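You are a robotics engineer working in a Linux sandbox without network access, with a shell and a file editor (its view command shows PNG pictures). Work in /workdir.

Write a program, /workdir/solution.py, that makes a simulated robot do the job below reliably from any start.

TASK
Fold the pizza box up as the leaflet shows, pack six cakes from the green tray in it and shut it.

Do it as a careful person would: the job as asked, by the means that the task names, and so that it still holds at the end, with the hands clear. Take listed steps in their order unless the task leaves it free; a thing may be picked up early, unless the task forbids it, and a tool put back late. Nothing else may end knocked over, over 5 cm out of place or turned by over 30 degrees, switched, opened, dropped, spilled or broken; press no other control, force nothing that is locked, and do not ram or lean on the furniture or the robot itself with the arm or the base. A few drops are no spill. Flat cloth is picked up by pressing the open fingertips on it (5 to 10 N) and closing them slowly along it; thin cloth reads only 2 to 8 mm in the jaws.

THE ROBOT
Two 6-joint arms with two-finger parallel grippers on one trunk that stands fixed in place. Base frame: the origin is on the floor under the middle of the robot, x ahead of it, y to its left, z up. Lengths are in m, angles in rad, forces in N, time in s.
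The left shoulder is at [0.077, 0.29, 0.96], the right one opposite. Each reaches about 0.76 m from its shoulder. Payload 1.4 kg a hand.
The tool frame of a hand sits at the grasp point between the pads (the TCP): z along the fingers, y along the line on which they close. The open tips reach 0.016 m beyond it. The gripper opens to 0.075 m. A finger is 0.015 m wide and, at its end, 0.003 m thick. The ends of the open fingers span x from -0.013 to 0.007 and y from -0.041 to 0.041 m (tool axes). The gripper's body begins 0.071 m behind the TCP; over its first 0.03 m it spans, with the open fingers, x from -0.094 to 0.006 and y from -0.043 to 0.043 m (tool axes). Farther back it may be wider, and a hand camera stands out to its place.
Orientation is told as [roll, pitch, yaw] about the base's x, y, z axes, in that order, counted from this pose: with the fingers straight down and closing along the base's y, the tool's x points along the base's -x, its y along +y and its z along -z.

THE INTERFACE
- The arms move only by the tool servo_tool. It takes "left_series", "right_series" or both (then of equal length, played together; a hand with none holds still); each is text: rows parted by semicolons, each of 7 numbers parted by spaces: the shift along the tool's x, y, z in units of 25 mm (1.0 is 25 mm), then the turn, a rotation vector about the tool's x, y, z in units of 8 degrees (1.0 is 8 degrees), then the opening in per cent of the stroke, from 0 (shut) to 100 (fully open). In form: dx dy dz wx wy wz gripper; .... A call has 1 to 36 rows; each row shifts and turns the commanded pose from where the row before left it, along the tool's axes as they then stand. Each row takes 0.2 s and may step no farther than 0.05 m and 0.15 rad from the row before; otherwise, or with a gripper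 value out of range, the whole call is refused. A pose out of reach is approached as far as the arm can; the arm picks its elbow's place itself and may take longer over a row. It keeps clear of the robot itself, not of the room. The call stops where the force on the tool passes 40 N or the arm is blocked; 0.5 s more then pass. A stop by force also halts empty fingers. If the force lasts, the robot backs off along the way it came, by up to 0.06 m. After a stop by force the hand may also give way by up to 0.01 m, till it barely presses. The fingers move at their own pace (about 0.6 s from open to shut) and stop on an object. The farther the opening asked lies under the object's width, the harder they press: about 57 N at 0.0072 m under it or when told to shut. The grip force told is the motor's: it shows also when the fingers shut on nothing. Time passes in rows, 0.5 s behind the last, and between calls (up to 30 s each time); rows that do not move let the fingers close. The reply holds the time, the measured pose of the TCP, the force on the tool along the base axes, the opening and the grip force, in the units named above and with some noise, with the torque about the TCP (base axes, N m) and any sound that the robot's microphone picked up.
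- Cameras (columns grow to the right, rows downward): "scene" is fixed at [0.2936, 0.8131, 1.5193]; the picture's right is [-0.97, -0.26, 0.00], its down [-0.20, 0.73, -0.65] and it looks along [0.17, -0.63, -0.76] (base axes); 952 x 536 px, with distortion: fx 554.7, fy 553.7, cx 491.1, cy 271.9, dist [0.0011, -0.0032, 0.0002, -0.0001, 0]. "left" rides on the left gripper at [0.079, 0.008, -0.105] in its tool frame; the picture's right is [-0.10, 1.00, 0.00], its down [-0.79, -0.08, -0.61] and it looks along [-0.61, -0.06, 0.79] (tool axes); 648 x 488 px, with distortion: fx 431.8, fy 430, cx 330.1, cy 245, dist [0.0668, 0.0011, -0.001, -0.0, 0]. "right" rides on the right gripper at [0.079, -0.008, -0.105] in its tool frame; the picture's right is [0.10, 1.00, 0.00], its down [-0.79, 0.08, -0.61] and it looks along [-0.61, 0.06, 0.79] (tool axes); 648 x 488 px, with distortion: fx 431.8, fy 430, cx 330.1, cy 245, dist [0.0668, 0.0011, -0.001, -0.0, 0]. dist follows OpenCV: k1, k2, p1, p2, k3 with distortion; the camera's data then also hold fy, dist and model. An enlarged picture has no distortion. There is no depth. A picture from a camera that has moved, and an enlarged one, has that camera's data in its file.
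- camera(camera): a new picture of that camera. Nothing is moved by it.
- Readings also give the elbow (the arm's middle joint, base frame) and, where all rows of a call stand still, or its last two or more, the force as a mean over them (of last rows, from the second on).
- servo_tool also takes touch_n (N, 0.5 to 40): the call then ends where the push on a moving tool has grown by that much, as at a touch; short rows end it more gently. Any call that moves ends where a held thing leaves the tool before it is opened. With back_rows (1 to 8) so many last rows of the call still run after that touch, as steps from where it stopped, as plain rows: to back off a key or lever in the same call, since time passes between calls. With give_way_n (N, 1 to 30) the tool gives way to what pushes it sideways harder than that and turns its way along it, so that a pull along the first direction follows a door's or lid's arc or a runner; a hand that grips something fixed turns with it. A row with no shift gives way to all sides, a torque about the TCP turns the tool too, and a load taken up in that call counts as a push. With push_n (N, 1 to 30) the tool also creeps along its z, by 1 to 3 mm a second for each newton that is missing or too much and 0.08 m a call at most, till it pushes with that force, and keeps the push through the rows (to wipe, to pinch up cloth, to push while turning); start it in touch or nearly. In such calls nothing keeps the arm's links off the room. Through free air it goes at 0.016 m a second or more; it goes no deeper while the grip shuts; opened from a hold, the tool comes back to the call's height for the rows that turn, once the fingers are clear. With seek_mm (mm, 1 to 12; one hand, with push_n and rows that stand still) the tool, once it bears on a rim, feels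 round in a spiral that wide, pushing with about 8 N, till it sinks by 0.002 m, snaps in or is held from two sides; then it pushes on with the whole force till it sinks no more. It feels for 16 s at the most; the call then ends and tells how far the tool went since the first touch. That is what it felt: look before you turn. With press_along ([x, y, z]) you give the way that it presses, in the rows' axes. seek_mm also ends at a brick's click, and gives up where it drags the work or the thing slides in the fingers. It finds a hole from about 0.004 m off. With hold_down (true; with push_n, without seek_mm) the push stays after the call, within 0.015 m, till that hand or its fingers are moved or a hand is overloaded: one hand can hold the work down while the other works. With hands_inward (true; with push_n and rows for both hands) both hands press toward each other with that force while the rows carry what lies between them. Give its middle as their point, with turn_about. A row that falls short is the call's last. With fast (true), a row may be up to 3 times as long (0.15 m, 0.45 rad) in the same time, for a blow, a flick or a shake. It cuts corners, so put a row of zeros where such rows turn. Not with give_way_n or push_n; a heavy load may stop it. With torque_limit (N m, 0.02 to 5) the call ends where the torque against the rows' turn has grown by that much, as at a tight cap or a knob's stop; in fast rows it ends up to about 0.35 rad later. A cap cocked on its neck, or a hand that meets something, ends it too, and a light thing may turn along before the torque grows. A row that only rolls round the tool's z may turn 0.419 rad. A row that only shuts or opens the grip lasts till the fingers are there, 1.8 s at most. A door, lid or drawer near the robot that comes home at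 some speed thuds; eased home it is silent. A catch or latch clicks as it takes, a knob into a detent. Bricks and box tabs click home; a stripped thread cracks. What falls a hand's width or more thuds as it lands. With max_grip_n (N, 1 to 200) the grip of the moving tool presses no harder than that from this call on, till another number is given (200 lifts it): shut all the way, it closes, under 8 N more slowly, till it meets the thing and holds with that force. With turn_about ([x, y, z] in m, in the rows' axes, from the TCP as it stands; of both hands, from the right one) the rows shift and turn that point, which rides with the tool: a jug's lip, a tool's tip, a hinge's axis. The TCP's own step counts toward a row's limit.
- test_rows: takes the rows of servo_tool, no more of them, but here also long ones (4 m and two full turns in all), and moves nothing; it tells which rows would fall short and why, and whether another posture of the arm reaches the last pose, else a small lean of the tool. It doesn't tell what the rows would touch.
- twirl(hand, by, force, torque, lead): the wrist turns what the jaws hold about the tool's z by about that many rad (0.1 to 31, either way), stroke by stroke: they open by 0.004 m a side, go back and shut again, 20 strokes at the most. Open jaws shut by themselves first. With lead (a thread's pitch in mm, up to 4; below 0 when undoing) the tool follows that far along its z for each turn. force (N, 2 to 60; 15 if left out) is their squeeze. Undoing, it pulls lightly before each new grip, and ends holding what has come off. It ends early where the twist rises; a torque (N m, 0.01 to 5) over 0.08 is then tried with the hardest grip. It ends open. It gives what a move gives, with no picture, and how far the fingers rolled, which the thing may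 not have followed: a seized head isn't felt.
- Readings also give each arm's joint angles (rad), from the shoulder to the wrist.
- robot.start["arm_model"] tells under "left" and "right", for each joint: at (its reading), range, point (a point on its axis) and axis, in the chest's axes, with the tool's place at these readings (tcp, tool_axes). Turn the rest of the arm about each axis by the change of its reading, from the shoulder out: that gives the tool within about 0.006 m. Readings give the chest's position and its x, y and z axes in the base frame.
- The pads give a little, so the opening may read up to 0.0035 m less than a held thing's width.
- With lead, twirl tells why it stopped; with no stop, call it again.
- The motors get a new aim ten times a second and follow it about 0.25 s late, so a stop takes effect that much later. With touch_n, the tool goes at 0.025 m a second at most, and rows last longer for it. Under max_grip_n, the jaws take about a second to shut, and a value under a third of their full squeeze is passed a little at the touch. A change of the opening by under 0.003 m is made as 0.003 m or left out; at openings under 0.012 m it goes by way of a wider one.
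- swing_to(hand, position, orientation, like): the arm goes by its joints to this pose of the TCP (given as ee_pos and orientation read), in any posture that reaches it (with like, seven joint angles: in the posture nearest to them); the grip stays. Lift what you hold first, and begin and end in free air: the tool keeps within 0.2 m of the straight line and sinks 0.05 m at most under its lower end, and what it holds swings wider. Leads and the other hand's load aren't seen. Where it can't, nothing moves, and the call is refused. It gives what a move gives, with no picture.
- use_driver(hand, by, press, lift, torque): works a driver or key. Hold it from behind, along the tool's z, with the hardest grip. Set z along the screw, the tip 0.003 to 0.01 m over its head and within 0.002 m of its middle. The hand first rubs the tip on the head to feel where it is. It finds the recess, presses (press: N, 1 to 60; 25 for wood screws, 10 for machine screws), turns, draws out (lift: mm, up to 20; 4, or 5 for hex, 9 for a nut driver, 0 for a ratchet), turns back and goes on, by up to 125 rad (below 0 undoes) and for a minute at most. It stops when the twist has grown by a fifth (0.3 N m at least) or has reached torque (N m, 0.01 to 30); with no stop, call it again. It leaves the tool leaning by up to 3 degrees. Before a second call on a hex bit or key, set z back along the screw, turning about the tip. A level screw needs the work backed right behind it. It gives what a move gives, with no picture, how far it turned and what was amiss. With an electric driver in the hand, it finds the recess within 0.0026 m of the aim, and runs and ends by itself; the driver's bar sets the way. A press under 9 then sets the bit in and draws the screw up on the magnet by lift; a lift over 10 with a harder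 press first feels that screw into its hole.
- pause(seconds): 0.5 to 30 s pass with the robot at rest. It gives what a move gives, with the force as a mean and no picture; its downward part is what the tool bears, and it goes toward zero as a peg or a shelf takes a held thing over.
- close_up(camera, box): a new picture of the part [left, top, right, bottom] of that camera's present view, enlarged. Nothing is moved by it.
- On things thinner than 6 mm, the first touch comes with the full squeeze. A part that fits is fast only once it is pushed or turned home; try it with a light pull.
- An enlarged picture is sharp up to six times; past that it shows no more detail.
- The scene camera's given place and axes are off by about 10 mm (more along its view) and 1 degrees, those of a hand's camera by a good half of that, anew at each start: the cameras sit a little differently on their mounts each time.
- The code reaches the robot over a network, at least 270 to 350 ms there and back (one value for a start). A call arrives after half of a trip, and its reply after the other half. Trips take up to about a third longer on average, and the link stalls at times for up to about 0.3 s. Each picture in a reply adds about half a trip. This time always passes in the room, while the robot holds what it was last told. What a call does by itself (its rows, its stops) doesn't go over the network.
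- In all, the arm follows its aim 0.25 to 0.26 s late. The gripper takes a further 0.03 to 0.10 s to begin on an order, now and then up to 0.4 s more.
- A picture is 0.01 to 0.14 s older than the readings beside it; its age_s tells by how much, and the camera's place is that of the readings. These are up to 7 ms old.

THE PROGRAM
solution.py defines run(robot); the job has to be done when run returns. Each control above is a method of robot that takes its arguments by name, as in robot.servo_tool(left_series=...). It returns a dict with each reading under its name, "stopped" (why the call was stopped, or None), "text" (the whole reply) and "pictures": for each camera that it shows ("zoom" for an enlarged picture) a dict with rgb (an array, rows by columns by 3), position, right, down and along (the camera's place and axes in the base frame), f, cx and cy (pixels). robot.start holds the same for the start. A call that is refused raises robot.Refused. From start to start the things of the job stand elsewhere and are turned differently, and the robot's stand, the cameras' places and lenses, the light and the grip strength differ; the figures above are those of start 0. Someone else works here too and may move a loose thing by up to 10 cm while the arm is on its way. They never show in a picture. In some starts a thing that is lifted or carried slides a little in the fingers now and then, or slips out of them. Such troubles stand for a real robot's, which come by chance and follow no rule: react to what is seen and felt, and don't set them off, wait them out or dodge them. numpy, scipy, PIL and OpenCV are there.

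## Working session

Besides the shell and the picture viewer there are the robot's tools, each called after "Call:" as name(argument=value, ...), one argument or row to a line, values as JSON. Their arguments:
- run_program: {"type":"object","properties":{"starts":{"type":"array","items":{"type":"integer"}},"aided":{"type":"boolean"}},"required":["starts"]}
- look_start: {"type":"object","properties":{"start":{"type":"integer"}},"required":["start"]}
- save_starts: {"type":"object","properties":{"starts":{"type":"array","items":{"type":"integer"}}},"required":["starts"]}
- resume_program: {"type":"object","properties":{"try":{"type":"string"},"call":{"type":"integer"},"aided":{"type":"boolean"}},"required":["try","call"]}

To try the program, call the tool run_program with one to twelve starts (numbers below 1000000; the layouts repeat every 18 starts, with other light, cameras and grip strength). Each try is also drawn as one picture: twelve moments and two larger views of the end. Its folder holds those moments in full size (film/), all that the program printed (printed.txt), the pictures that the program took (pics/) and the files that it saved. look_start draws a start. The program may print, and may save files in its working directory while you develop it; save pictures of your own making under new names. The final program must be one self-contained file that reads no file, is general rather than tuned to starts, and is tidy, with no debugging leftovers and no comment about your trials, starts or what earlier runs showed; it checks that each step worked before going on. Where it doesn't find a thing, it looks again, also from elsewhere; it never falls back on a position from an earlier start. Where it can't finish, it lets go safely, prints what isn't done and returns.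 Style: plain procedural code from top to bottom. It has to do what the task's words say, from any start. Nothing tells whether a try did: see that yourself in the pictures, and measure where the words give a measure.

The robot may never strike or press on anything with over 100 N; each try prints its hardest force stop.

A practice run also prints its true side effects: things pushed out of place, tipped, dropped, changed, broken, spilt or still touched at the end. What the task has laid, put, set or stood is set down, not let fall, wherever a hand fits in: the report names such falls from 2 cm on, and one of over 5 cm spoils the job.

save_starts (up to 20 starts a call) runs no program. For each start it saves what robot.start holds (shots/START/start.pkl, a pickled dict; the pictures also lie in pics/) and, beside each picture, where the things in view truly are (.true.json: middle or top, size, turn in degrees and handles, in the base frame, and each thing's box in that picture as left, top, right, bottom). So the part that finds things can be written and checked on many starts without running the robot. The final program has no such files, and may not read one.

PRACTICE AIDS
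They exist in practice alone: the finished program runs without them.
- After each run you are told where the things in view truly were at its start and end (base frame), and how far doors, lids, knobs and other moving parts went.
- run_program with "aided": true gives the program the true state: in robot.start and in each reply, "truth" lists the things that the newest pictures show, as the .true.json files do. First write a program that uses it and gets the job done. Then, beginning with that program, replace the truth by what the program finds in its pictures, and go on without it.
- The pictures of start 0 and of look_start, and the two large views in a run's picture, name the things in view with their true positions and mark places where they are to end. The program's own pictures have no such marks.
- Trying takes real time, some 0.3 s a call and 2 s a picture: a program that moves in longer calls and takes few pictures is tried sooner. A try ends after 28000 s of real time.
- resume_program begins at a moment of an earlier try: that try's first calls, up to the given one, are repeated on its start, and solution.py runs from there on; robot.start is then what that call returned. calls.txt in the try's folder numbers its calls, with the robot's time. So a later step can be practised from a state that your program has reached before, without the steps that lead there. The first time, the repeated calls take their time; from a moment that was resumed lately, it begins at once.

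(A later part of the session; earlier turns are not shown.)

```bash
cd /workdir && sed -n '335,640p' dev/two.py
```

```text
def grasping(hand, name, point, R, gap, angles):
    """The pose of a hand that holds a panel by its faces; point and axes are told for the flat blank."""
    turns, shifts = panel_frames(angles)
    k = NAMES.index(name)
    return eased(hand, pose(turns[k] @ point + shifts[k], turns[k] @ R, gap), limit=0 if 'front ear' in name else 10)


def along_knots(knots, n):
    return [[np.interp(k, np.arange(len(knots)), column) for column in zip(*knots)] for k in np.linspace(0, len(knots) - 1, n)]


def wall_grip(how, gap=0.0, force=0.0):
    """The right hand's pose on a wall of the formed box."""
    point, out, R = section(*how)
    return pose(point - out * 0.0035 * (how[0] == 'front wall') + UP * 0.024, R, gap, -UP * force, cross(out, UP) * force * 0.015)


def wall_grips():
    """The ways to grip the box where it now stands, with the merit of each and the room that it takes up.
    A squeeze works the front wall's tabs loose, so the sides are better."""
    walls, frames, found = ['near side', 'far side', 'front wall'][:2 + (S['clicks'] >= 2)], panel_frames(), {}
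    for how in itertools.product(walls, (-0.045, -0.02, 0.0, 0.03), (-1, 1), range(-40, 41, 10)):
        aim = wall_grip(how, 0, 8)
        if (reach := margin('right', aim, raised('right', aim, 0.075))) > 0.04:
            held, balls = DOUBLE_WALL if how[0] == 'front wall' else how[:1], np.vstack([spheres('right', wall_grip(how, gap)) for gap in (0, 0.05)])
            room = min(leeway('right', aim), leeway('right', raised('right', wall_grip(how, 0.05), 0.11)),
                       off_card(spheres('right', aim)[6:], frames) + 0.008, off_card(balls, frames, held) + 0.004)
            cost = 0.0002 * abs(how[3]) + 0.15 * (how[0] == 'front wall') + 4 * max(S['edge'] + 0.012 - aim[0][0], 0)
            found[how] = np.interp(reach, [0.04, 0.15], [0, 0.02]) + room_merit(room, 0.012, 0.022) - cost, taken('right', aim)
    return found


def take_box(how):
    """The right hand grips a wall."""
    travel('right', raised('right', wall_grip(how, 0.05), 0.11), wait=2)
    look('right')
    settle('right', raised('right', wall_grip(how, 0.05), 0.072))
    go('right', wall_grip(how, 0.05), step=0.012, wait=1)
    go('right', wall_grip(how), wait=4)
    show('taken %s' % (how,), ['right'])  #D
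    if MOCK: return  #D
    if not 0.001 < S['reply']['right_grip_width'] < 0.016:
        raise Trouble('the wall is not in the fingers')


def move_box(how, place):
    steps = along_knots([X['box'], place], 2 + int(np.linalg.norm((place - X['box']) * [40, 40, 9])))
    go('right', *(supposing(step, wall_grip, how, 0, 1) for step in steps))
    X['box'] = place
    go('right', wall_grip(how, 0, 8), wait=1)
    show('moved to %s' % np.round(place * [1000, 1000, 57.3]), ['right'])  #D


def leave_box(how):
    go('right', wall_grip(how), wall_grip(how, 0.035), wait=2)
    go('right', raised('right', S['aim', 'right'], 0.09))


def carry(place):
    """Moves the box to this place by one of its walls."""
    here, there = wall_grips(), supposing(place, wall_grips)
    how = best((here[how][0] + there[how][0] - 0.1 * abs(how[1]), how) for how in here if how in there)[1]
    take_box(how)
    move_box(how, place)
    leave_box(how)


def tab_path(name, point, R, ahead, peak, lean, n):
    """The left hand comes to a panel, takes it by its faces and turns it in to `peak`, while it leans the panel that bears it to that angle.
    A front ear is kept level and borne up a little, to pass over the front wall's edge and the slots."""
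    (bearer, outline), now = PANELS[name], angle_of(name)
    point = np.array([*point, HALF_CARD]) + R[:, 0] * 0.004
    first = grasping('left', name, point, rot(outline[1] - outline[0], ahead) @ R, 0.055 if bearer == 'lid' else 0.035, {})
    bends = ({name: np.interp(k, [0, 1], [now + max(ahead, 0), peak]), bearer: np.interp(k, [0, 0.5], [angle_of(bearer), lean])} for k in np.linspace(0, 1, n))
    return [hovering('left', first, 0.06), first, *(pose(*grasping('left', name, point, R, 0, angles)[:3], UP * 2.5 * ('front' in name)) for angles in bends)]


def tab_works(name, point, directions, peak, leans):
    """The ways to bend a panel with the fingers in one of these directions, the first of which are the better."""
    works = []
    for (rank, into), sign, ahead, lean in itertools.product(enumerate(directions), (-1, 1), (0, -12, 12) if angle_of(name) > -27 else (0, 15, 30), leans):
        R = np.array([cross(sign * UP, into), sign * UP, into]).T
        if 'wing' not in name or R[0, 0] * point[0] < 0:
            how = name, point, R, ahead, peak, lean
            works.append(('left', -0.0005 * abs(ahead) - 0.008 * rank - 0.0004 * abs(lean - angle_of(PANELS[name][0])), tab_path(*how, 5), how))
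    return works


def bend_tab(how):
    """Bends the panel and holds it a while, so that its crease takes the set."""
    name, point, R, _, peak, lean = how
    hand, poses = 'left', tab_path(*how, 21)
    settle(hand, hovering(hand, poses[1], 0.03))
    go(hand, poses[1], step=0.01, wait=1)
    go(hand, pose(*poses[2][:3]), wait=4)
    show('grip', [hand])  #D
    go(hand, poses[2], *poses[2:], turn=0.14, wait=1)
    S['robot'].pause(seconds=12)
    peep('peak', hand)  #D
    if MOCK: S['reply'][hand + '_grip_width'] = 0.002  #D
    if S['reply'][hand + '_grip_width'] < 0.001:
        raise Trouble(f'the {name} is not in the fingers')
    believe(name, 0.59 * (peak - 5))
    poses = [grasping(hand, name, np.array([*point, HALF_CARD]) + R[:, 0] * 0.004, R, 0, dict(zip(lineage(name), angles)))
             for angles in along_knots([(peak, lean), (angle_of(name) + 8, 89 if name.endswith('ear') else lean)], 10)]
    go(hand, *poses, turn=0.14)
    go(hand, pose(*poses[-1][:2], 0.04), wait=2)
    go(hand, hovering(hand, S['aim', hand], 0.05 if name.endswith('ear') else 0.09))
    lift(hand)


def fold_ear(where, end):
    """The left hand bends an ear in while the right one presses on the flat front wall or, later, on the base."""
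    u = 1 if where == 'far' else -1
    if end == 'front':
        v, tilts, peak, spots = -0.116, (0, 12, -12, 24), 140, [(-u * 0.07, -0.17), (-u * 0.03, -0.17)]
    else:
        v, tilts, peak, spots = 0.118, (-12, 0, 12), 156, [(x, y) for x in (-0.06, -0.02, 0.02, 0.06) for y in (-0.045, -0.025)]
    directions = [rot(UP, u * tilt) @ [-u, 0, 0] for tilt in tilts]
    _, how, stance = get_ready(lambda: team_up(tab_works(f'{where} {end} ear', (u * 0.127, v), directions, peak, [84 if end == 'front' else 90]), spots))
    press('right', stance)
    bend_tab(how)
    let_go()


def fold_held(name, point, directions, peak, lids, yaws):
    """The right hand turns the box to where the left one can best bend this panel, and holds it there."""
    def options(cost):
        grips, found = wall_grips(), []
        works = [(merit + reach_merit('left', *poses), poses, how) for _, merit, poses, how in tab_works(name, point, directions, peak, lids)]
        for merit, poses, how in sorted(works, key=lambda work: -work[0])[:6]:
            busy = np.vstack([taken('left', p) for p in poses])
            merit += room_merit(min(leeway('left', p) for p in poses), 0.012, 0.028) + 3 * min(off_card(spheres('left', poses[1])[8:]), 0.012) - cost
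            found += [(merit + worth + here.get(grip, -0.03) + room_merit(apart(busy, holding), 0.035, 0.055), X['box'], grip, how)
                      for grip, (worth, holding) in grips.items()]
        return found

    here = {grip: worth for grip, (worth, _) in wall_grips().items() if worth > -0.03}
    places = [best_place([x, 0.115, yaw])[:2] for yaw in yaws for x in (0.38, 0.41, 0.44, 0.47)]
    merit, place, grip, how = best(option for place, cost in places for option in supposing(place, options, 0.2 * cost + 0.02 * abs(place[2] - X['box'][2])))
    if grip not in here:
        shift(place)
    take_box(grip)
    move_box(grip, place)
    plan_info('left', [*how[3:], np.degrees(np.arcsin(how[2][int(name.endswith('ear')), 2]))], S['aim', 'right'], tab_path(*how, 9), merit)  #D
    inspect(hands=['left'])
    travel('left', tab_path(*how, 2)[0])
    look('left')
    bend_tab(how)
    leave_box(grip)


def fold_wing(where):
    u = 1 if where == 'far' else -1
    fold_held(where + ' wing', (u * 0.128, 0.25), [rot(UP, -u * tilt) @ [0, -1, 0] for tilt in (20, 14, 8, 2)], 157, angle_of('lid') + np.array([0, -15, 15]), (0, 15, 30, 45, 60))


def fold_lid_flap():
    fold_held('lid flap', (0.03, 0.305), [rot(UP, tilt) @ [0, -1, 0] for tilt in (0, 20, -20)], 118, np.array([65, 55, 45]) - angle_of('back wall'), (-25, -12, 0))


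def tipping(hand, where, place, sign, tilt):
    """A hand takes a side by its faces and lifts the base about the front wall's crease."""
    u = 1 if where == 'far' else -1
    R = rot(UP, tilt) @ np.array([(0, -sign * u, 0), (0, 0, sign), (-u, 0, 0)]).T
    tip, R = grasping(hand, where + ' side', np.array([u * 0.132, place, HALF_CARD]), R, 0, {})[:2]
    point, out, _ = section('front wall', 0, 1, 0)
    turns = [(rot(cross(UP, out), a), min(1, a / 14)) for a in np.linspace(0, 40, 13)]
    return [pose(tip, R, 0.035)] + [eased(hand, pose(point + T @ (tip - point), T @ R, 0, T @ UP * 2.8 * k), limit=10) for T, k in turns]


def break_front():
    """Breaks the front wall's crease: one hand holds that wall flat, the other lifts the base."""
    def plan():
        works = []
        for hand, *how in itertools.product(HANDS, ('near', 'far'), (0.025, 0.055), (-1, 1), (-30, -15, 0, 15, 30)):
            poses = tipping(hand, *how)
            works.append((hand, -0.0005 * abs(how[3]), [hovering(hand, poses[0], 0.06), *poses[::5], poses[-1]], how))
        return team_up(works, [(0, -0.099)])

    hand, how, stance = get_ready(plan)
    press(other(hand), stance)
    poses = tipping(hand, *how)
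    go(hand, hovering(hand, poses[0], 0.04), poses[0], step=0.02, wait=1)
    go(hand, poses[1], wait=3)
    show('grip', [hand])  #D
    go(hand, *poses[1:], wait=2)
    show('tipped', [hand])  #D
    springs_back('front wall', 27)
    go(hand, *poses[-2:0:-1])
    go(hand, poses[0], wait=2)
    let_go()


def raise_front():
    raise_flap('front wall', 0.1065, 90, (-0.02, 0, 0.02), [(u, 0.025) for u in (-0.04, -0.015, 0.015, 0.04)])


def roll_pose(plane, wall, fold, moment, gap=0.03):
    """The inner finger holds the inner wall bent over by `fold` from the front wall, pressing as steeply as friction lets it."""
    w, f, radius = np.radians(wall), np.radians(wall + fold), 0.044
    steep = f + np.radians(np.interp(fold, [0, 25, 80, 105], [0, 17, 17, 5]))
    return finger(plane, 0.051 * np.cos(w) + radius * np.cos(f) + 0.003 * np.sin(f), HALF_CARD + 0.051 * np.sin(w) + radius * np.sin(f) - HALF_CARD * np.cos(f),
                  moment / radius * np.sin(steep), -moment / radius * np.cos(steep), gap, np.interp(wall + fold, [110, 165], [10, -8]), -1)


def tuck_pose(plane, fold):
    """Bends the inner wall down by this angle with the inner finger while the outer one backs the front wall."""
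    f = np.radians(fold)
    s = -0.004 - 0.037 * np.cos(f) - HALF_CARD * np.sin(f)
    return finger(plane, s, 0.0525 - 0.037 * np.sin(f) + HALF_CARD * np.cos(f), np.interp(fold, [0, 25, 50], [-1, -2, 0]), np.interp(fold, [0, 45, 80], [8.5, 6, 3]),
                  np.interp(fold, [25, 50], [0.016, 0.003]) - s, np.interp(fold, [0, 25], [-8, 0]), -1)


def roll_path(plane):
    """Breaks the wall top's crease against the ears, lets them spring back, and rolls the inner wall over them and down.
    A wall that has been rolled before is pushed upright with the outer finger instead."""
    now, fold = angle_of('front wall'), angle_of('wall top') + angle_of('inner wall')
    if fold > 85:
        path = [finger(plane, 0.038 * np.cos(a) + 0.002, 0.038 * np.sin(a), 7 * k * np.sin(a), -7 * k * np.cos(a), OPEN, 30)
                for k in np.linspace(0, 1, 9) for a in [np.radians(now - 20 + (110 - now) * k)]]
        path += [finger(plane, 0.002, 0.038, *knot) for knot in along_knots([(7, 0, OPEN, 30), (6, 0, 0.05, 35), (1, 5, 0.042, 0)], 9)]
        return path + [tuck_pose(plane, fold) for fold in np.linspace(26, 62, 9)]
    w, f = np.radians([now, now + fold])
    path = [finger(plane, 0.051 * np.cos(w) + 0.0555 * max(np.cos(f), 0) + 0.022, 0.051 * np.sin(w) + 0.0555 * np.sin(f) - 0.016, 0, 0, 0.03, 10, -1)]
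    for knots, n in [([(now + 5, fold, 0.02), (86, fold + 5, 0.13)], 8), ([(88, fold + 10, 0.18), (91, max(27, fold + 15), 0.28), (90, max(70, fold + 20), 0.29)], 12),
                     ([(88, 62, 0.2), (66, max(36, fold), 0.06)], 4), ([(70, max(44, fold), 0.1), (80, 72, 0.28), (80, 102, 0.36, 0.055)], 12)]:
        path += [roll_pose(plane, *knot) for knot in along_knots([(*knot, 0.03)[:4] for knot in knots], n)]
    return path + [tuck_pose(plane, fold) for fold in np.linspace(5, 62, 13)]


def roll_front():
    def plan():
        works, shapes = [], [panel_frames({'front wall': 90, 'wall top': top, 'inner wall': inner}) for top, inner in ((66, 10), (90, 45))]
        for how in itertools.product((-0.045, -0.03, -0.015, 0, 0.03), (-1, 1), range(-48, 49, 6)):
            plane = section('front wall', *how)
            path = roll_path(plane)
            room = min(off_card(spheres('right', aim)[4:], shape) for aim, shape in zip((roll_pose(plane, 90, 76, 0), path[-1]), shapes))
            merit = room_merit(room, 0.009, 0.016) + reach_merit('right', *path[::4]) - 0.001 * abs(how[2]) - 0.1 * abs(how[0])
            works.append(('right', merit, [raised('right', path[0], 0.12)] + path[::8] + path[-1:], how))
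        return team_up(works, [(u, v) for u in (-0.05, 0, 0.05) for v in (0.02, 0.04)], box_frame()[1][:, 1] * -2)

    hand, how, stance = get_ready(plan)
    plane = section('front wall', *how)
    press(other(hand), stance)
    if angle_of('front wall') < 72:
        path = roll_path(plane)
        S['clicks'] = 0
        go(hand, raised(hand, path[0], 0.12), path[0], wait=1)
        for i in range(1, len(path), 4):
            go(hand, *path[i:i + 4])
            info('roll %.0f' % (S['reply'][hand + '_grip_width'] * 1000), hand, plane, -1)  #D
        if fingertip(hand, plane, -1)[1] > 0.04:
            raise Trouble('the inner wall did not go down')
    else:
        go(hand, *(finger(plane, -0.0035, z, 0, 0, 0.04, 0, 0) for z in (0.09, 0.02)), step=0.015)
    for name in *DOUBLE_WALL, 'near side', 'far side':
        believe(name, 90)
    seat_tabs(hand, *how)


def top_holds(hand):
    """Poses in which the shut fingers press across the top of the double wall, each with its merit."""
    u, v, _ = box_frame()[1].T
    for place, sign, lean, inward in itertools.product((-0.08, -0.055, 0.055, 0.08), (-1, 1), range(-40, 41, 10), (0, 10, 20)):
        R = rot(v, lean) @ rot(u, -inward) @ facing(sign * v)
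        aim = pose(on_box(place, -0.076, 0.055) + 0.003 * R[:, 0], R)
        if margin(hand, aim) > 0.04 and aim[0][0] > S['edge'] + 0.012:
            aim = pose(*aim[:3], hardest(hand, aim, -UP, 26.0))
            yield reach_merit(hand, aim) + room_merit(leeway(hand, aim), 0.01, 0.025) - 0.0003 * abs(lean) - 0.001 * abs(inward - 10) - 0.003 * aim[3][2], aim


def seat_tabs(hand, place, sign, sideways):
    """One hand presses on top of the double wall and the other pinches it, in turns, till the tabs click into their slots.
    The wall top is held down a while before and after, so that its crease takes the set."""
    def pinching(place, sideways, gap=0.025):
        return finger(section('front wall', place, sign, sideways), 0.002, 0.018, 0, 0.1, gap, 0)

    holder, options = other(hand), []
    holds = [(merit, aim, np.vstack([taken(holder, p) for p in (aim, raised(holder, aim, 0.1))])) for merit, aim in top_holds(holder)]
    for u, lean in itertools.product((-0.045, -0.03, -0.015, 0, 0.03), range(-48, 49, 6)):
        pinch = pinching(u, lean)
        busy = np.vstack([taken(hand, p) for p in (pinch, raised(hand, pinch, 0.075))])
        room = min(leeway(hand, pinch), off_card(spheres(hand, pinch)[4:], but=DOUBLE_WALL))
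        worth = reach_merit(hand, pinch) + room_merit(room, 0.01, 0.022) - 0.3 * abs(u) - 0.3 * abs(u - place) - 0.001 * abs(lean - sideways)
        options += [(worth + merit + room_merit(apart(balls, busy), 0.028, 0.045), aim, pinch, (u, lean)) for merit, aim, balls in holds]
    merit, stance, pinch, how = best(options)
    plan_info(hand, how, stance, [pinch], merit)  #D
    go(hand, pinching(place, sideways), pinch, step=0.01, wait=1)
    show('open', [hand])  #D
    lift(holder, 0.08)
    travel(holder, raised(holder, stance, 0.08))
    settle(holder, raised(holder, stance, 0.07))
    press(holder, stance)
    show('pressed', HANDS)  #D
    if measured(holder)[0][2] < TABLE + 0.03:
        raise Trouble('the front wall is not up')
    S['robot'].pause(seconds=12)
    shut = pinching(*how, 0.009)
    for _ in range(4):
        go(holder, pose(*stance[:3], -UP * 7))
        go(hand, shut, pose(*shut[:2], 0, -UP * 6), step=0.003, wait=5)
        show('shut clicks %d' % S['clicks'], HANDS)  #D
        go(holder, stance)
        go(hand, S['aim', hand], wait=4, max_grip_n=12)
        show('eased clicks %d' % S['clicks'], HANDS)  #D
```

```bash
cd /workdir && sed -n '/=== folding the front wall/,$p' runs/082_start51/dbg.txt | cut -c1-200 | grep -v "^locate\|^  look" | head -120
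```

```text
=== folding the front wall try 0 t=603 call 198 real 548 cpu 59
plan 0.37 left ['far', 0.055, 1.0, 15.0] room197/54 m0.22 | hold [  0 -99] lean31 m0.21 apart88 card18 F-9
grip t=626 box 411,311,3/0 FW=-0 FBE=-0 FS=91 FFE=80 | [103  57  31] d[ 2  2 -1] r[0 0 0] F[-1  1  3] g2
tipped t=630 box 412,292,3/40 FW=40 FFE=88 BW=-2 | [101   4 116] d[0 2 3] r[ 0  0 -1] F[-3  2 -3] g2
  seen [411. 312.   3.] err [-0.6  0.3  0. ] FW 8/8 FBE -41/-12
=== folding the front wall try 0 t=652 call 216 real 597 cpu 64
SHIFT 0.21 [411. 312.   3.] [411. 282.   3.]
taken ('near side', -0.02, -1, -40) t=699 box 412,311,3/0 NS=90 FW=8 BW=0 FFE=80 | [-100  -15   40] d[ 2  5 13] r[0 0 0] F[ 0 -2  2] g2
moved to [411. 282.   3.] t=702 box 408,291,5/0  | [-104  -11   38] d[-3  9 10] r[0 0 1] F[1 4 7] g2
  seen [410. 288.   4.] err [ 0.5 -2.4 -1. ] FBE -41/-12
plan 0.34 right [-0.02, 1.0, 42.0] room42/59 m0.05 | hold [-40  25] lean33 m0.91 apart58 card13 F-18
table [115  -1] F[-2  6] t=742 box 409,290,5/0 FW=2 NS=87
edge [104   2] F[7 3] t=744 
half [80 67] F[8 2] t=748 IW=7 WT=8 FW=34 FFE=82
reached 91 F2 [ -3 101] F[8 0] t=752 IW=6 WT=7 NS=84 FW=87 NFE=89 FFE=89
off [90 66] F[-3  0] t=755 IW=1 WT=1 FW=43 NFE=83 FFE=82
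  seen [405. 288.   4.] err [-3.9 -2.  -0.8] FW 44/43 FS 91/85 NS 90/84 FBE -41/-12
=== bring [390. 232.  -6.] 0.108 -> 0.039 try 0 t=771 call 251 real 747 cpu 114
taken ('near side', -0.045, -1, -40) t=792 box 407,291,5/0 NFE=86 NS=89 | [-102  -45   27] d[-1  0 -1] r[0 0 0] F[-1 -1  2] g2
moved to [390. 232.  -6.] t=795 box 397,234,-5/0  | [-103  -45   25] d[-1  0 -3] r[0 0 0] F[1 3 7] g2
  seen [394. 231.  -6.] err [-2.7 -2.9 -0.9] FS 91/85 FBE -41/-12
=== rolling over the front wall try 0 t=812 call 266 real 778 cpu 117
plan 0.34 right [0.0, 1.0, 48.0] room13/137 m0.13 | hold [ 0 40] lean30 m0.71 apart56 card15 F-18
roll 30 [42 96] F[2 2] t=836 FW=68 NS=85 FS=84
roll 30 [ -1 103] F[5 0] t=837 IW=4 WT=5 FW=90 NFE=90 FFE=90
roll 30 [-18  99] F[4 1] t=839 IW=13 WT=16
roll 30 [-35  87] F[6 3] t=841 WT=37 NFE=92 FFE=93
roll 30 [-40  71] F[6 6] t=842 WT=75 NFE=98 FFE=98 NS=87 FS=87
roll 30 [ 8 93] F[-4 -1] t=844 IW=1 WT=36 FW=51 NFE=85
roll 30 [-17  65] F[6 1] t=846 FW=48 FFE=84
roll 37 [-17  30] F[7 0] t=847 
roll 54 [-13   8] F[-3  0] t=849 FW=17 WT=34 NFE=83 FFE=80
roll 55 [-12   7] F[-6  2] t=851 FW=11
roll 43 [-6  4] F[5 5] t=852 FW=8
roll 28 [-4  5] F[-1  5] t=854 
roll 25 [-3  5] F[1 4] t=855 
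plan 0.18 right [0.0, 48.0] room32/186 m0.38 | hold [ 80 -79] lean20 m0.49 apart40 card20 F-21
open t=859 FW=20 | [ -3 -74  16] d[-3 -3 -7] r[-1  1  1] F[-1 -2  0] g25
pressed t=874 FBE=-12 | [ 56 -52   2] d[-24  27 -54] r[10  5  0] F[-1  0 10] g0 | [ -3 -74  16] d[-3 -3 -6] r[-1  1  0] F[-1 -1  0] g25
TROUBLE the front wall is not up
  seen [395. 231.  -6.] err [-2.2 -4.3 -0.6] FW 23/20 WT 29/34 FFE 90/80 NFE 90/83 FBE -14/-12 NBE -8/-11
=== rolling over the front wall try 1 t=897 call 301 real 850 cpu 131
AGAIN rolling over the front wall
plan 0.34 right [0.0, 1.0, 48.0] room14/137 m0.13 | hold [ 0 40] lean30 m0.71 apart54 card15 F-18
roll 30 [31 89] F[4 0] t=926 box 397,236,-5/0 WT=46 FW=48 FFE=82 FS=85
roll 30 [-20  89] F[6 0] t=928 IW=5 WT=56 FW=75 NFE=87 FFE=87 NS=84
roll 30 [-33  77] F[4 2] t=929 IW=7 WT=66 FW=81
roll 30 [-38  68] F[4 4] t=931 IW=10 WT=70 FW=86 NFE=91 FFE=91
roll 30 [-48  66] F[2 5] t=933 WT=88 FW=89 NFE=94 FFE=93 NS=89 FS=89
roll 30 [ 6 97] F[-4  0] t=934 IW=2 WT=46 NS=87 FW=44 NFE=83
roll 30 [-21  66] F[5 0] t=936 FFE=86
roll 37 [-19  31] F[4 0] t=938 FW=41 WT=45
roll 55 [-15   8] F[0 1] t=939 box 397,235,-5/0 FW=17 WT=43 FFE=81
roll 55 [-15   8] F[-7  2] t=941 FW=11
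roll 43 [-10   6] F[3 5] t=943 FW=8
roll 28 [-7  6] F[1 4] t=944 
roll 25 [-7  6] F[-1  5] t=946 FW=6
plan 0.20 right [0.0, 48.0] room32/186 m0.38 | hold [ 80 -79] lean20 m0.49 apart41 card20 F-21
open t=949 FW=19 | [ -5 -72  15] d[-5 -1 -7] r[-1  1  1] F[ 0 -4  1] g25
pressed t=964 box 397,235,-5/1 FW=4 FS=91 | [ 77 -74  44] d[ -3   5 -12] r[2 1 0] F[-1  0 23] g0 | [ -3 -71  17] d[-3  0 -6] r[0 1 1] F[ 0 -3  1] g25
shut clicks 0 t=982 NFE=81 NS=90 | [ 78 -76  46] d[ -2   3 -10] r[1 1 0] F[-1  1  7] g0 | [ -2 -82   9] d[ -2  -3 -13] r[-1  2  1] F[0 1 3] g0
eased clicks 0 t=986 FFE=79 | [ 78 -75  44] d[ -2   4 -12] r[2 1 0] F[-1  1 22] g0 | [ -2 -82   9] d[ -2  -3 -13] r[-1  2  1] F[1 2 3] g0
slipped clicks 0 t=988 NS=87
shut clicks 0 t=992  | [ 78 -77  46] d[ -2   2 -10] r[1 1 0] F[-2  1  7] g0 | [ -3 -83   9] d[ -3  -4 -13] r[-1  2  0] F[2 2 3] g0
eased clicks 0 t=996  | [ 78 -75  45] d[ -2   4 -11] r[1 1 0] F[-1  0 21] g0 | [ -3 -83   9] d[ -3  -4 -13] r[-1  2  0] F[1 4 2] g0
slipped clicks 0 t=998 
shut clicks 0 t=1002 NFE=79 | [ 78 -77  46] d[ -2   2 -10] r[1 1 0] F[0 0 8] g0 | [ -4 -86  10] d[ -4  -7 -13] r[-1  2  1] F[1 1 2] g0
eased clicks 0 t=1006  | [ 77 -76  44] d[ -3   3 -12] r[1 1 0] F[ 0  1 22] g0 | [ -4 -86  10] d[ -4  -7 -13] r[-1  2  1] F[1 0 2] g0
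slipped clicks 0 t=1008 box 397,234,-5/1 
shut clicks 0 t=1012  | [ 78 -78  46] d[ -2   1 -10] r[1 1 0] F[0 1 8] g0 | [ -5 -88  10] d[ -5  -9 -13] r[-2  2  1] F[ 0 -3  2] g0
eased clicks 0 t=1016  | [ 78 -76  44] d[ -2   2 -12] r[1 1 0] F[ 0  0 22] g0 | [ -5 -88  10] d[ -5  -9 -13] r[-2  2  1] F[ 0 -1  2] g0
slipped clicks 0 t=1018 WT=44
  seen [395. 231.  -5.] err [-1.9 -2.  -0.4] FW 16/16 FFE 90/79 NFE 90/78 FBE -14/-12 NBE -6/-11
=== rolling over the front wall try 2 t=1039 call 356 real 970 cpu 146
AGAIN rolling over the front wall
plan 0.39 right [-0.02, 1.0, 30.0] room29/58 m0.17 | hold [-40  25] lean33 m0.91 apart61 card13 F-18
table [111   0] F[1 5] t=1070 box 397,233,-5/0 WT=46
edge [67 28] F[3 1] t=1073 FW=18
half [48 72] F[ 4 -1] t=1076 NS=84 FW=42 FFE=82
reached 100 F2 [-19 101] F[ 4 -1] t=1080 NS=82 NFE=83 FW=27 FFE=80
off [80 71] F[-2  0] t=1083 IW=-1 WT=40 FW=21
  seen [388. 230.  -5.] err [-9.  -1.7 -0.4] FW 17/21 FS 90/84 NS 90/82 FFE 90/80 NFE 90/83
plan 0.34 right [0.0, 1.0, 48.0] room8/40 m0.14 | hold [-50  40] lean33 m0.87 apart61 card13 F-18
roll 30 [30 83] F[4 0] t=1124 box 397,232,-5/0 IW=2 WT=54 FW=47
roll 30 [-19  77] F[6 1] t=1125 IW=4 WT=73 FW=70 NFE=86 FFE=86
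roll 30 [-33  68] F[7 3] t=1127 IW=7 WT=80 FW=76 NFE=94 FFE=90
roll 30 [-39  63] F[4 3] t=1129 WT=82 NS=84 FW=80 NFE=100 FFE=94
roll 30 [-36  59] F[6 5] t=1130 FW=83 NFE=104 FFE=98
roll 30 [ 2 90] F[-2  1] t=1132 IW=2 NS=86 WT=53 FW=45 NFE=83 FFE=83
roll 30 [-17  74] F[6 1] t=1134 IW=4 WT=72 FW=48
roll 37 [-11  47] F[7 2] t=1135 IW=6 WT=87 FW=29 FFE=80
roll 56 [-2 12] F[-3  1] t=1137 WT=65 FW=26 IW=4
roll 56 [-1  8] F[-4  3] t=1139 FW=17 WT=71
roll 43 [5 6] F[5 6] t=1140 FW=12 WT=82 NFE=81
roll 27 [18  9] F[ 5 10] t=1142 WT=87 IW=2 FW=14 NFE=67
roll 27 [18 10] F[ 6 11] t=1143 
plan 0.23 right [0.0, 48.0] room26/192 m0.42 | hold [ 80 -79] lean20 m0.48 apart38 card20 F-21
open t=1147 box 398,233,-4/0 NFE=65 | [  -8 -115   19] d[ -8 -44  -4] r[-11   2   0] F[-3 -5  6] g24
pressed t=1162 box 411,287,-3/0 WT=54 FW=17 NFE=67 FS=90 | [ 68 -61  23] d[-12  18 -33] r[7 3 0] F[-1 -1 19] g0 | [  5 -79  24] d[ 5 -8  1] r[-2  0  0] F[ 0 -2  0] g23
TROUBLE the front wall is not up
  >> right hand out of reach, approached as far as the arm can: row 3 (row 3: the arm would meet the robot's body; short by 0.01 m and 0.0 rad)
  seen [412. 291.  -4.] err [-3.  -3.  -0.5] FW 26/24 FS 90/84 NS 90/83 NFE 90/69 FBE -14/-12 NBE -11/-11
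=== rolling over the front wall try 3 t=1188 call 413 real 1157 cpu 172
AGAIN rolling over the front wall
SHIFT -0.64 [412. 291.  -4.] [412. 261.   6.]
taken ('near side', -0.045, -1, -30) t=1234 box 412,297,-3/0 NFE=72 NS=89 FW=12 WT=47 FFE=83 | [-102  -46   27] d[-1 -1  0] r[-1  0  0] F[-3 -4  0] g2
moved to [412. 261.   6.] t=1237 box 414,268,7/0  | [-103  -45   23] d[-1  0 -4] r[-1  0  0] F[0 2 7] g2
  seen [416. 264.   6.] err [-1.1 -6.9 -0.7] FS 90/84 FFE 90/83 NFE 90/73
plan 0.38 right [-0.03, 1.0, 48.0] room20/206 m0.13 | hold [50 40] lean15 m0.55 apart59 card16 F-18
roll 30 [22 82] F[4 1] t=1276 box 417,271,7/0 WT=60 FS=88 NFE=78 FW=45
roll 30 [-24  73] F[6 1] t=1278 IW=6 WT=81 NFE=84 FW=66 NS=80
roll 30 [-34  64] F[5 3] t=1279 WT=83 NFE=100 FW=77 NS=82
roll 30 [-36  60] F[4 5] t=1281 IW=8 WT=86 NFE=104 FW=79 NS=85
roll 30 [-33  55] F[3 4] t=1283 WT=92 FW=81 NS=89
roll 30 [ 8 81] F[-4 -1] t=1284 IW=4 WT=67 NFE=85 FW=53 FFE=87
roll 30 [-16  68] F[5 4] t=1286 IW=6 WT=84 FW=63 NS=86
roll 36 [-24  54] F[5 5] t=1288 WT=96 NFE=96 IW=8 FW=74 FS=90 NS=90
roll 55 [-32  54] F[-5 10] t=1290 WT=95 IW=11
roll 55 [-32  52] F[-3  9] t=1292 FFE=89
roll 43 [-36  50] F[ 2 10] t=1293 
```

```bash
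cd /workdir && for s in 36 42 44 48 49 52 51 53 47 41 43 40; do echo "## $s $(grep -B1 -m1 '^roll' runs/082_start$s/dbg.txt | head -1 | cut -c1-60)"; grep '^roll' runs/082_start$s/dbg.txt | sed -n '2,9p' | sed 's/t=[0-9]* //; s/box [^ ]* //; s/[NF]FE=[0-9]* *//g; s/[NF]S=[0-9]* *//g; s/roll //' | tr '\n' '|'; echo; done
```

```text
## 36   look 0.82 [261, 136] err [-1.2 -2.7  0.2] [-1.1 -1.4  0.1]
30 [-2 98] F[ 3 -1] IW=4 FW=90 |30 [-17  95] F[7 2] IW=12 WT=14|30 [-32  84] F[6 4] WT=35 |30 [-45  61] F[5 4] WT=68 |30 [11 91] F[-3  0] IW=3 WT=39 FW=68 |30 [-19  76] F[3 2] IW=4 WT=49 FW=86 |37 [-27  60] F[3 5] WT=69 IW=8 FW=90 |55 [-29  43] F[-4  7] WT=98 IW=14|
## 42   look 0.89 [225, 184] err [-3.6 -0.1 -0.5] [-1.7 -1.1 -1. ]
30 [ -3 100] F[ 4 -1] FW=90 |30 [-17  96] F[5 1] IW=12 WT=14 |30 [-34  86] F[4 3] WT=36 |30 [-47  63] F[0 4] WT=70 |30 [12 91] F[-5  0] IW=3 WT=41 FW=65 |30 [-21  80] F[4 2] IW=5 WT=51 FW=84 |37 [-36  62] F[2 4] IW=9 WT=73 FW=89 |55 [-36  42] F[-4  5] WT=98 IW=15 |
## 44   look 0.72 [206, 111] err [-0.5 -0.4  0.6] [-0.7  0.  -1.1]
30 [ -3 100] F[1 0] FW=86 |30 [-20  96] F[5 2] IW=9 WT=20 FW=90 |30 [-34  86] F[4 4] IW=14 WT=35 |30 [-38  60] F[6 4] IW=45 WT=44 |30 [12 89] F[-3 -1] IW=22 WT=23 FW=67 |30 [-24  79] F[3 1] IW=29 WT=30 FW=86 |37 [-32  61] F[6 4] WT=44 IW=40 FW=90 |55 [-36  35] F[-6  3] WT=82 IW=46 FW=87 |
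## 48   look 0.85 [222, 242] err [ 1.9 -3.9  1.7] [-0.4 -1.   0.3]
30 [-3 96] F[ 5 -1] IW=4 WT=5 FW=90 |30 [-17  93] F[6 2] IW=13 WT=16|30 [-32  82] F[6 2] WT=40|30 [-43  58] F[4 4] WT=75|30 [ 6 89] F[-3  0] IW=3 WT=46 FW=67 |30 [-27  78] F[4 2] IW=5 WT=57 FW=84 |37 [-41  57] F[3 3] IW=9 WT=79 FW=90|55 [-40  38] F[-1  4] WT=98 IW=17|
## 49   look 0.90 [322, 190] err [ 0.7 -1.2 -0.4] [-0.  -0.4 -0.5]
30 [ 0 99] F[ 5 -1] IW=3 WT=4 FW=90 |30 [-15  95] F[5 2] IW=12 WT=14 |30 [-30  85] F[5 3] IW=13 WT=34 |30 [-43  62] F[4 3] WT=67 |30 [12 92] F[-3  0] IW=3 WT=39 FW=67 |30 [-16  77] F[4 0] WT=45 FW=87 |37 [-27  62] F[3 4] IW=8 WT=66 FW=90 |55 [-28  44] F[-1  6] WT=98 IW=13 |
## 52   look 0.84 [204, 183] err [-1.6 -1.4  0.6] [-0.8 -0.3 -0.7]
30 [ -2 100] F[ 5 -1] IW=3 WT=4 FW=90 |30 [-17  97] F[5 2] IW=12 WT=14 |30 [-32  87] F[6 3] IW=13 WT=34 |30 [-45  63] F[2 3] WT=67 |30 [10 93] F[-3  0] IW=3 WT=40 FW=66 |30 [-22  81] F[3 2] WT=50 FW=84 |37 [-36  63] F[3 3] IW=10 WT=71 FW=89 |55 [-35  42] F[-6  4] WT=98 IW=16 |
## 51   look 0.79 [233, 79] err [-1.6 -1.9 -0.7] [-1.3 -0.8 -0.6] 
30 [ -1 103] F[5 0] IW=4 WT=5 FW=90 |30 [-18  99] F[4 1] IW=13 WT=16|30 [-35  87] F[6 3] WT=37 |30 [-40  71] F[6 6] WT=75 |30 [ 8 93] F[-4 -1] IW=1 WT=36 FW=51 |30 [-17  65] F[6 1] FW=48 |37 [-17  30] F[7 0] |54 [-13   8] F[-3  0] FW=17 WT=34 |
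## 53   look 0.88 [253, 231] err [-3.  -0.3  0.2] [-0.8 -0.9 -0.7]
30 [-2 99] F[2 0] IW=4 WT=4 FW=90 |30 [-16  96] F[6 2] IW=12 WT=14|30 [-32  85] F[6 3] IW=13 WT=36 |30 [-44  62] F[3 3] WT=68 |30 [12 91] F[-2  0] IW=3 WT=40 FW=66 |30 [-23  80] F[3 2] IW=5 WT=50 FW=85 |36 [-38  62] F[2 4] IW=10 WT=71 FW=90 |54 [-37  39] F[-4  6] WT=98 IW=16 |
## 47   look 0.87 [254, 160] err [-2.3 -3.   0.3] [-1.3 -1.5 -0.4]
30 [-2 99] F[ 6 -1] IW=4 WT=5 FW=90 |30 [-16  95] F[8 2] IW=13 WT=15|30 [-32  84] F[5 3] WT=38 |30 [-43  61] F[3 4] WT=68 |30 [12 91] F[-4 -1] IW=3 WT=40 FW=67 |30 [-21  78] F[4 1] WT=49 FW=87 |37 [-29  60] F[4 4] IW=9 WT=70 FW=90 |55 [-30  42] F[-1  6] WT=98 IW=14 |
## 41   look 0.82 [301, 232] err [-2.5 -0.9 -0.3] [-1.7 -1.3 -0.3]
30 [-1 99] F[ 3 -1] IW=4 FW=89 |30 [-16  96] F[6 2] IW=11 WT=14 FW=91 |30 [-31  86] F[5 3] IW=13 WT=36 |30 [-43  61] F[4 4] WT=71 |30 [11 93] F[-3  0] IW=3 WT=40 FW=65 |30 [-23  82] F[4 1] IW=5 WT=54 FW=82 |37 [-37  61] F[0 5] IW=10 WT=78 FW=87|55 [-37  42] F[-4  5] WT=97 IW=19|
## 43   look 0.85 [196, 139] err [-1.7 -1.1  0.4] [-1.6 -1.1 -0.5]
30 [ -3 100] F[3 0] IW=4 WT=5 FW=90 |30 [-17  96] F[5 2] IW=12 WT=14|30 [-33  86] F[4 3] WT=35|30 [-46  62] F[-2  4] WT=68 |30 [11 91] F[-2 -1] IW=3 WT=39 FW=67 |30 [-22  79] F[4 1] WT=48 FW=86 |37 [-30  60] F[3 5] WT=70 IW=9 FW=90|55 [-31  41] F[-4  7] WT=98 IW=17 |
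## 40   look 0.85 [276, 185] err [ 0.1 -3.1  1.1] [-1.2 -0.5 -0.9]
30 [ -3 101] F[4 0] IW=3 WT=4 FW=90 |30 [-18  98] F[6 1] IW=12 WT=14 |30 [-35  87] F[3 3] IW=13 WT=36 |30 [-48  63] F[3 3] WT=69 |30 [ 8 94] F[-2  1] IW=3 WT=40 FW=66 |30 [-24  81] F[4 1] WT=49 FW=86 |37 [-39  62] F[2 3] IW=10 WT=72 FW=90 |55 [-40  42] F[-4  4] WT=98 IW=14 |
```

```bash
cd /workdir && sed -n '/=== folding the near back ear/,/=== packing/p' runs/082_start53/dbg.txt | cut -c1-200 | grep -v "^locate\|^  look" | head -90
```

```text
=== folding the near back ear try 0 t=965 call 323 real 846 cpu 114
SHIFT -0.21 [378. 159.   5.] [378. 189.   0.]
taken ('near side', 0.0, -1, -20) t=1011 box 375,164,7/1  | [-102    0   26] d[0 0 0] r[0 0 0] F[0 0 3] g2
moved to [378. 189.   0.] t=1014 box 375,192,1/0  | [-103   -2   24] d[-2 -2 -2] r[0 1 0] F[ 0 -2  8] g2
  seen [378. 191.   1.] err [2.8 0.8 0.3] WT 86/94 IW 91/85 FBE -42/-37 NBE -45/-12
plan 0.28 left ['near back ear', 30.0, 156.0, 90.0] room12/111 m0.13 | hold [ 60 -25] lean31 m0.10 apart62 card11 F-12
grip t=1080 NBE=52 NS=92 | [-88 101  48] d[ 22 -12  22] r[-2 -4 -2] F[-5 -2 30] g0
peak t=1091 box 376,192,1/0 NBE=124 | [-80  57  50] d[ 7 12 23] r[ 5 -3  1] F[-3  2 30] g0 | [ 59 -29  -1] d[-2 -3 -4] r[-1  0  1] F[ 0  0 15] g0
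TROUBLE the near back ear is not in the fingers
  seen [364. 157.  -4.] err [ 1.5  1.  -0.1] WT 86/94 IW 91/85 FBE -42/-37 NBE 80/76
=== folding the far back ear try 0 t=1126 call 360 real 1534 cpu 332
plan 0.35 left ['far back ear', 15.0, 156.0, 90.0] room16/34 m0.19 | hold [-60 -25] lean31 m0.99 apart63 card5 F-13
grip t=1154 box 363,158,-5/0 FBE=-27 | [122 115  27] d[ 1 -2  0] r[ 0  0 -1] F[ 2 -2  0] g2
peak t=1164 box 375,158,4/0 FBE=134 FS=88 IW=94 WT=85 | [75 58 28] d[-8 19  0] r[  4  -1 -12] F[0 5 2] g3 | [-53 -30   0] d[ 7 -6 -3] r[-1 -2 -1] F[ 0 -3 18] g0
  seen [381. 160.   2.] err [2.4 0.6 0.7] IW 91/96 FBE 77/80
=== raising the lid try 0 t=1207 call 385 real 1605 cpu 337
plan 0.36 left [-0.015, -1.0, -18.0, 1.0] room37/99 m0.55 | hold [-45  20] lean40 m0.26 apart67 card13 F-18
table [197   2] F[-1 16] t=1231 box 379,161,1/0 NS=90 NBE=76 IW=96
edge [195   0] F[10  3] t=1233 
carried [ 91 173] F[5 2] t=1239 box 379,160,1/0 LF=3 WT=83
freed [202  24] F[-1  2] t=1242 LF=1 L=12
swept [-73 171] F[ 1 -1] t=1248 box 379,161,1/0 BW=10
grasped 2.3 [-20 137] F[0 1] t=1253 LF=-2 L=96 BW=4
  >> stopped in row 17 (right hand): the arm was blocked; the commanded pose is now the measured one
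lid t=1260 box 380,159,-1/1 NBE=86 L=60 BW=53 IW=102 | [-21  62 172] d[-6 11 -4] r[2 2 0] F[ 3  5 -8] g2 | [-50  19  10] d[-5 -1  7] r[0 2 0] F[-1 -5 20] g0
  >> stopped in row 4 (right hand): the arm was blocked; the commanded pose is now the measured one
  seen [383. 156.   0.] err [2.8 0.1 0.4] WT 86/77 IW 91/102 BW 20/23 L 56/53
=== folding the near wing try 0 t=1294 call 417 real 1699 cpu 346
taken ('near side', -0.045, -1, -10) t=1335 box 379,158,0/0 WT=77 NBE=80 BW=19 | [-103  -47   22] d[-2 -2 -3] r[-1  0 -1] F[-1 -2  2] g2
moved to [440. 107.  30.] t=1339 box 431,112,31/0 BW=14 | [-106  -45   20] d[-5  0 -5] r[-1  1  0] F[0 1 6] g2
plan 0.24 left [0.0, 157.0, 41.006, 20.0] room29/129 m0.40 | hold [-102  -45] lean10 m0.67 apart65 card-3 F-8
  seen [434. 108.  31.] err [ 3.4 -1.9  0.3] WT 86/77 IW 91/102
grip t=1358 LF=-1 | [-124  159  133] d[ 0  1 -1] r[1 0 0] F[0 1 1] g0
peak t=1363 L=47 | [-75 178 128] d[-2 -1  1] r[1 1 0] F[-1  0  0] g0 | [-102  -47   20] d[-4  0 -5] r[-1  1  0] F[0 0 7] g2
TROUBLE the near wing is not in the fingers
  seen [427. 101.  29.] err [1.1 1.2 0.3] WT 86/77 IW 91/102 BW 12/15 L 47/44 NW 2/1
=== folding the near wing try 1 t=1394 call 443 real 1833 cpu 377
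AGAIN folding the near wing
taken ('near side', -0.045, -1, -10) t=1432 box 423,102,29/0 NBE=82 | [-104  -45   24] d[-3  0 -1] r[0 0 0] F[-1 -1  3] g2
moved to [440. 107.  30.] t=1435 box 433,109,31/0  | [-105  -45   23] d[-4  0 -2] r[0 1 0] F[-1  0  8] g2
plan -0.19 left [12.0, 157.0, 47.381, 14.0] room-7/130 m0.16 | hold [-102  -45] lean10 m0.67 apart84 card-3 F-8
  seen [435. 106.  31.] err [ 1.3 -0.9  0.1] WT 86/77 IW 91/102
grip t=1451 box 434,109,31/0 NW=12 | [-124  186  117] d[-1  0 -1] r[ 1  0 -1] F[ 0  0 -2] g2
peak t=1456 NW=154 LF=-13 L=43 | [-73 180 122] d[ 0 -1  1] r[ 0 -1 -2] F[-2  0  2] g2 | [-101  -45   23] d[-4  0 -2] r[0 1 0] F[0 1 8] g2
  seen [435. 109.  32.] err [1.6 1.6 0. ] WT 86/77 IW 91/102 BW 16/18 L 43/42 NW 97/92
=== folding the far wing try 0 t=1497 call 472 real 1957 cpu 407
taken ('near side', -0.045, -1, 0) t=1534 box 430,109,32/0 LF=-1 NW=92 | [-104  -46   22] d[-2 -1 -2] r[0 0 0] F[0 0 2] g2
moved to [410. 113.  45.] t=1538 box 406,114,46/0  | [-103  -45   21] d[-2  0 -3] r[0 0 0] F[3 1 8] g2
plan 0.26 left [0.0, 157.0, 43.327, -20.0] room76/103 m0.24 | hold [-102  -45] lean0 m0.59 apart88 card-4 F-8
  seen [406. 110.  47.] err [-0.2 -1.9  1. ] WT 86/77 IW 91/102 NW 97/92
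grip t=1554  | [124 190 118] d[0 0 0] r[0 1 0] F[0 0 1] g2
peak t=1559 box 406,114,46/1 FW=155 LF=-14 L=40 | [ 73 183 124] d[0 2 0] r[-1  1  2] F[ 2 -1  0] g2 | [-100  -44   21] d[-2  0 -3] r[0 0 0] F[0 1 8] g2
  seen [404. 111.  47.] err [0.2 0.4 0.5] WT 86/77 IW 91/102 BW 12/18 L 50/42 FW 87/93 NW 97/92
=== folding the lid flap try 0 t=1596 call 500 real 2060 cpu 436
taken ('near side', -0.02, -1, -40) t=1628 box 402,114,48/0 LF=-1 L=42 | [-103  -19   27] d[-1  1 -1] r[0 0 0] F[-2  0  1] g2
moved to [380. 113.   0.] t=1634 box 382,111,1/1 BW=18 | [-100  -24   28] d[ 1 -4  0] r[-1  0 -1] F[1 0 8] g2
plan 0.22 left [0.0, 118.0, 32.623, 20.0] room96/53 m0.22 | hold [-102  -20] lean40 m1.01 apart65 card-2 F-8
  seen [382. 110.   1.] err [-0.4  0.5 -0. ] WT 86/77 IW 91/102 BW 12/18 L 50/42 FW 87/93 NW 97/92
grip t=1649 box 381,111,1/1 LF=2 | [ 26 211 162] d[ 0 -1 -2] r[0 0 0] F[0 1 2] g2
peak t=1654 box 381,111,0/1 LF=114 FW=92 | [ 27 223 127] d[1 1 0] r[-1 -1  0] F[0 1 2] g2 | [-103  -20   28] d[ 1 -4  0] r[-1  0 -1] F[1 1 8] g2
  seen [380. 110.   1.] err [ 0.8 -2.  -0.5] WT 86/77 IW 91/102 BW 5/8 L 44/42 LF 70/68 FW 87/92 NW 97/92
=== bring [420. 113.   6.] 0.055 -> 0.001 try 0 t=1696 call 529 real 2153 cpu 457
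taken ('near side', -0.045, -1, -10) t=1719 box 376,116,3/0 NBE=76 BW=9 | [-103  -45   25] d[-1  0  0] r[0 0 0] F[-1 -1  2] g2
moved to [420. 113.   6.] t=1722 box 416,119,7/0  | [-103  -45   24] d[-1  0 -1] r[0 1 0] F[-1  1  9] g2
  seen [418. 116.   7.] err [ 2.1 -1.5  0.1] WT 86/77 IW 91/102 FW 87/92 NW 97/92
=== packing the cakes try 0 t=1737 call 544 real 2178 cpu 461
```

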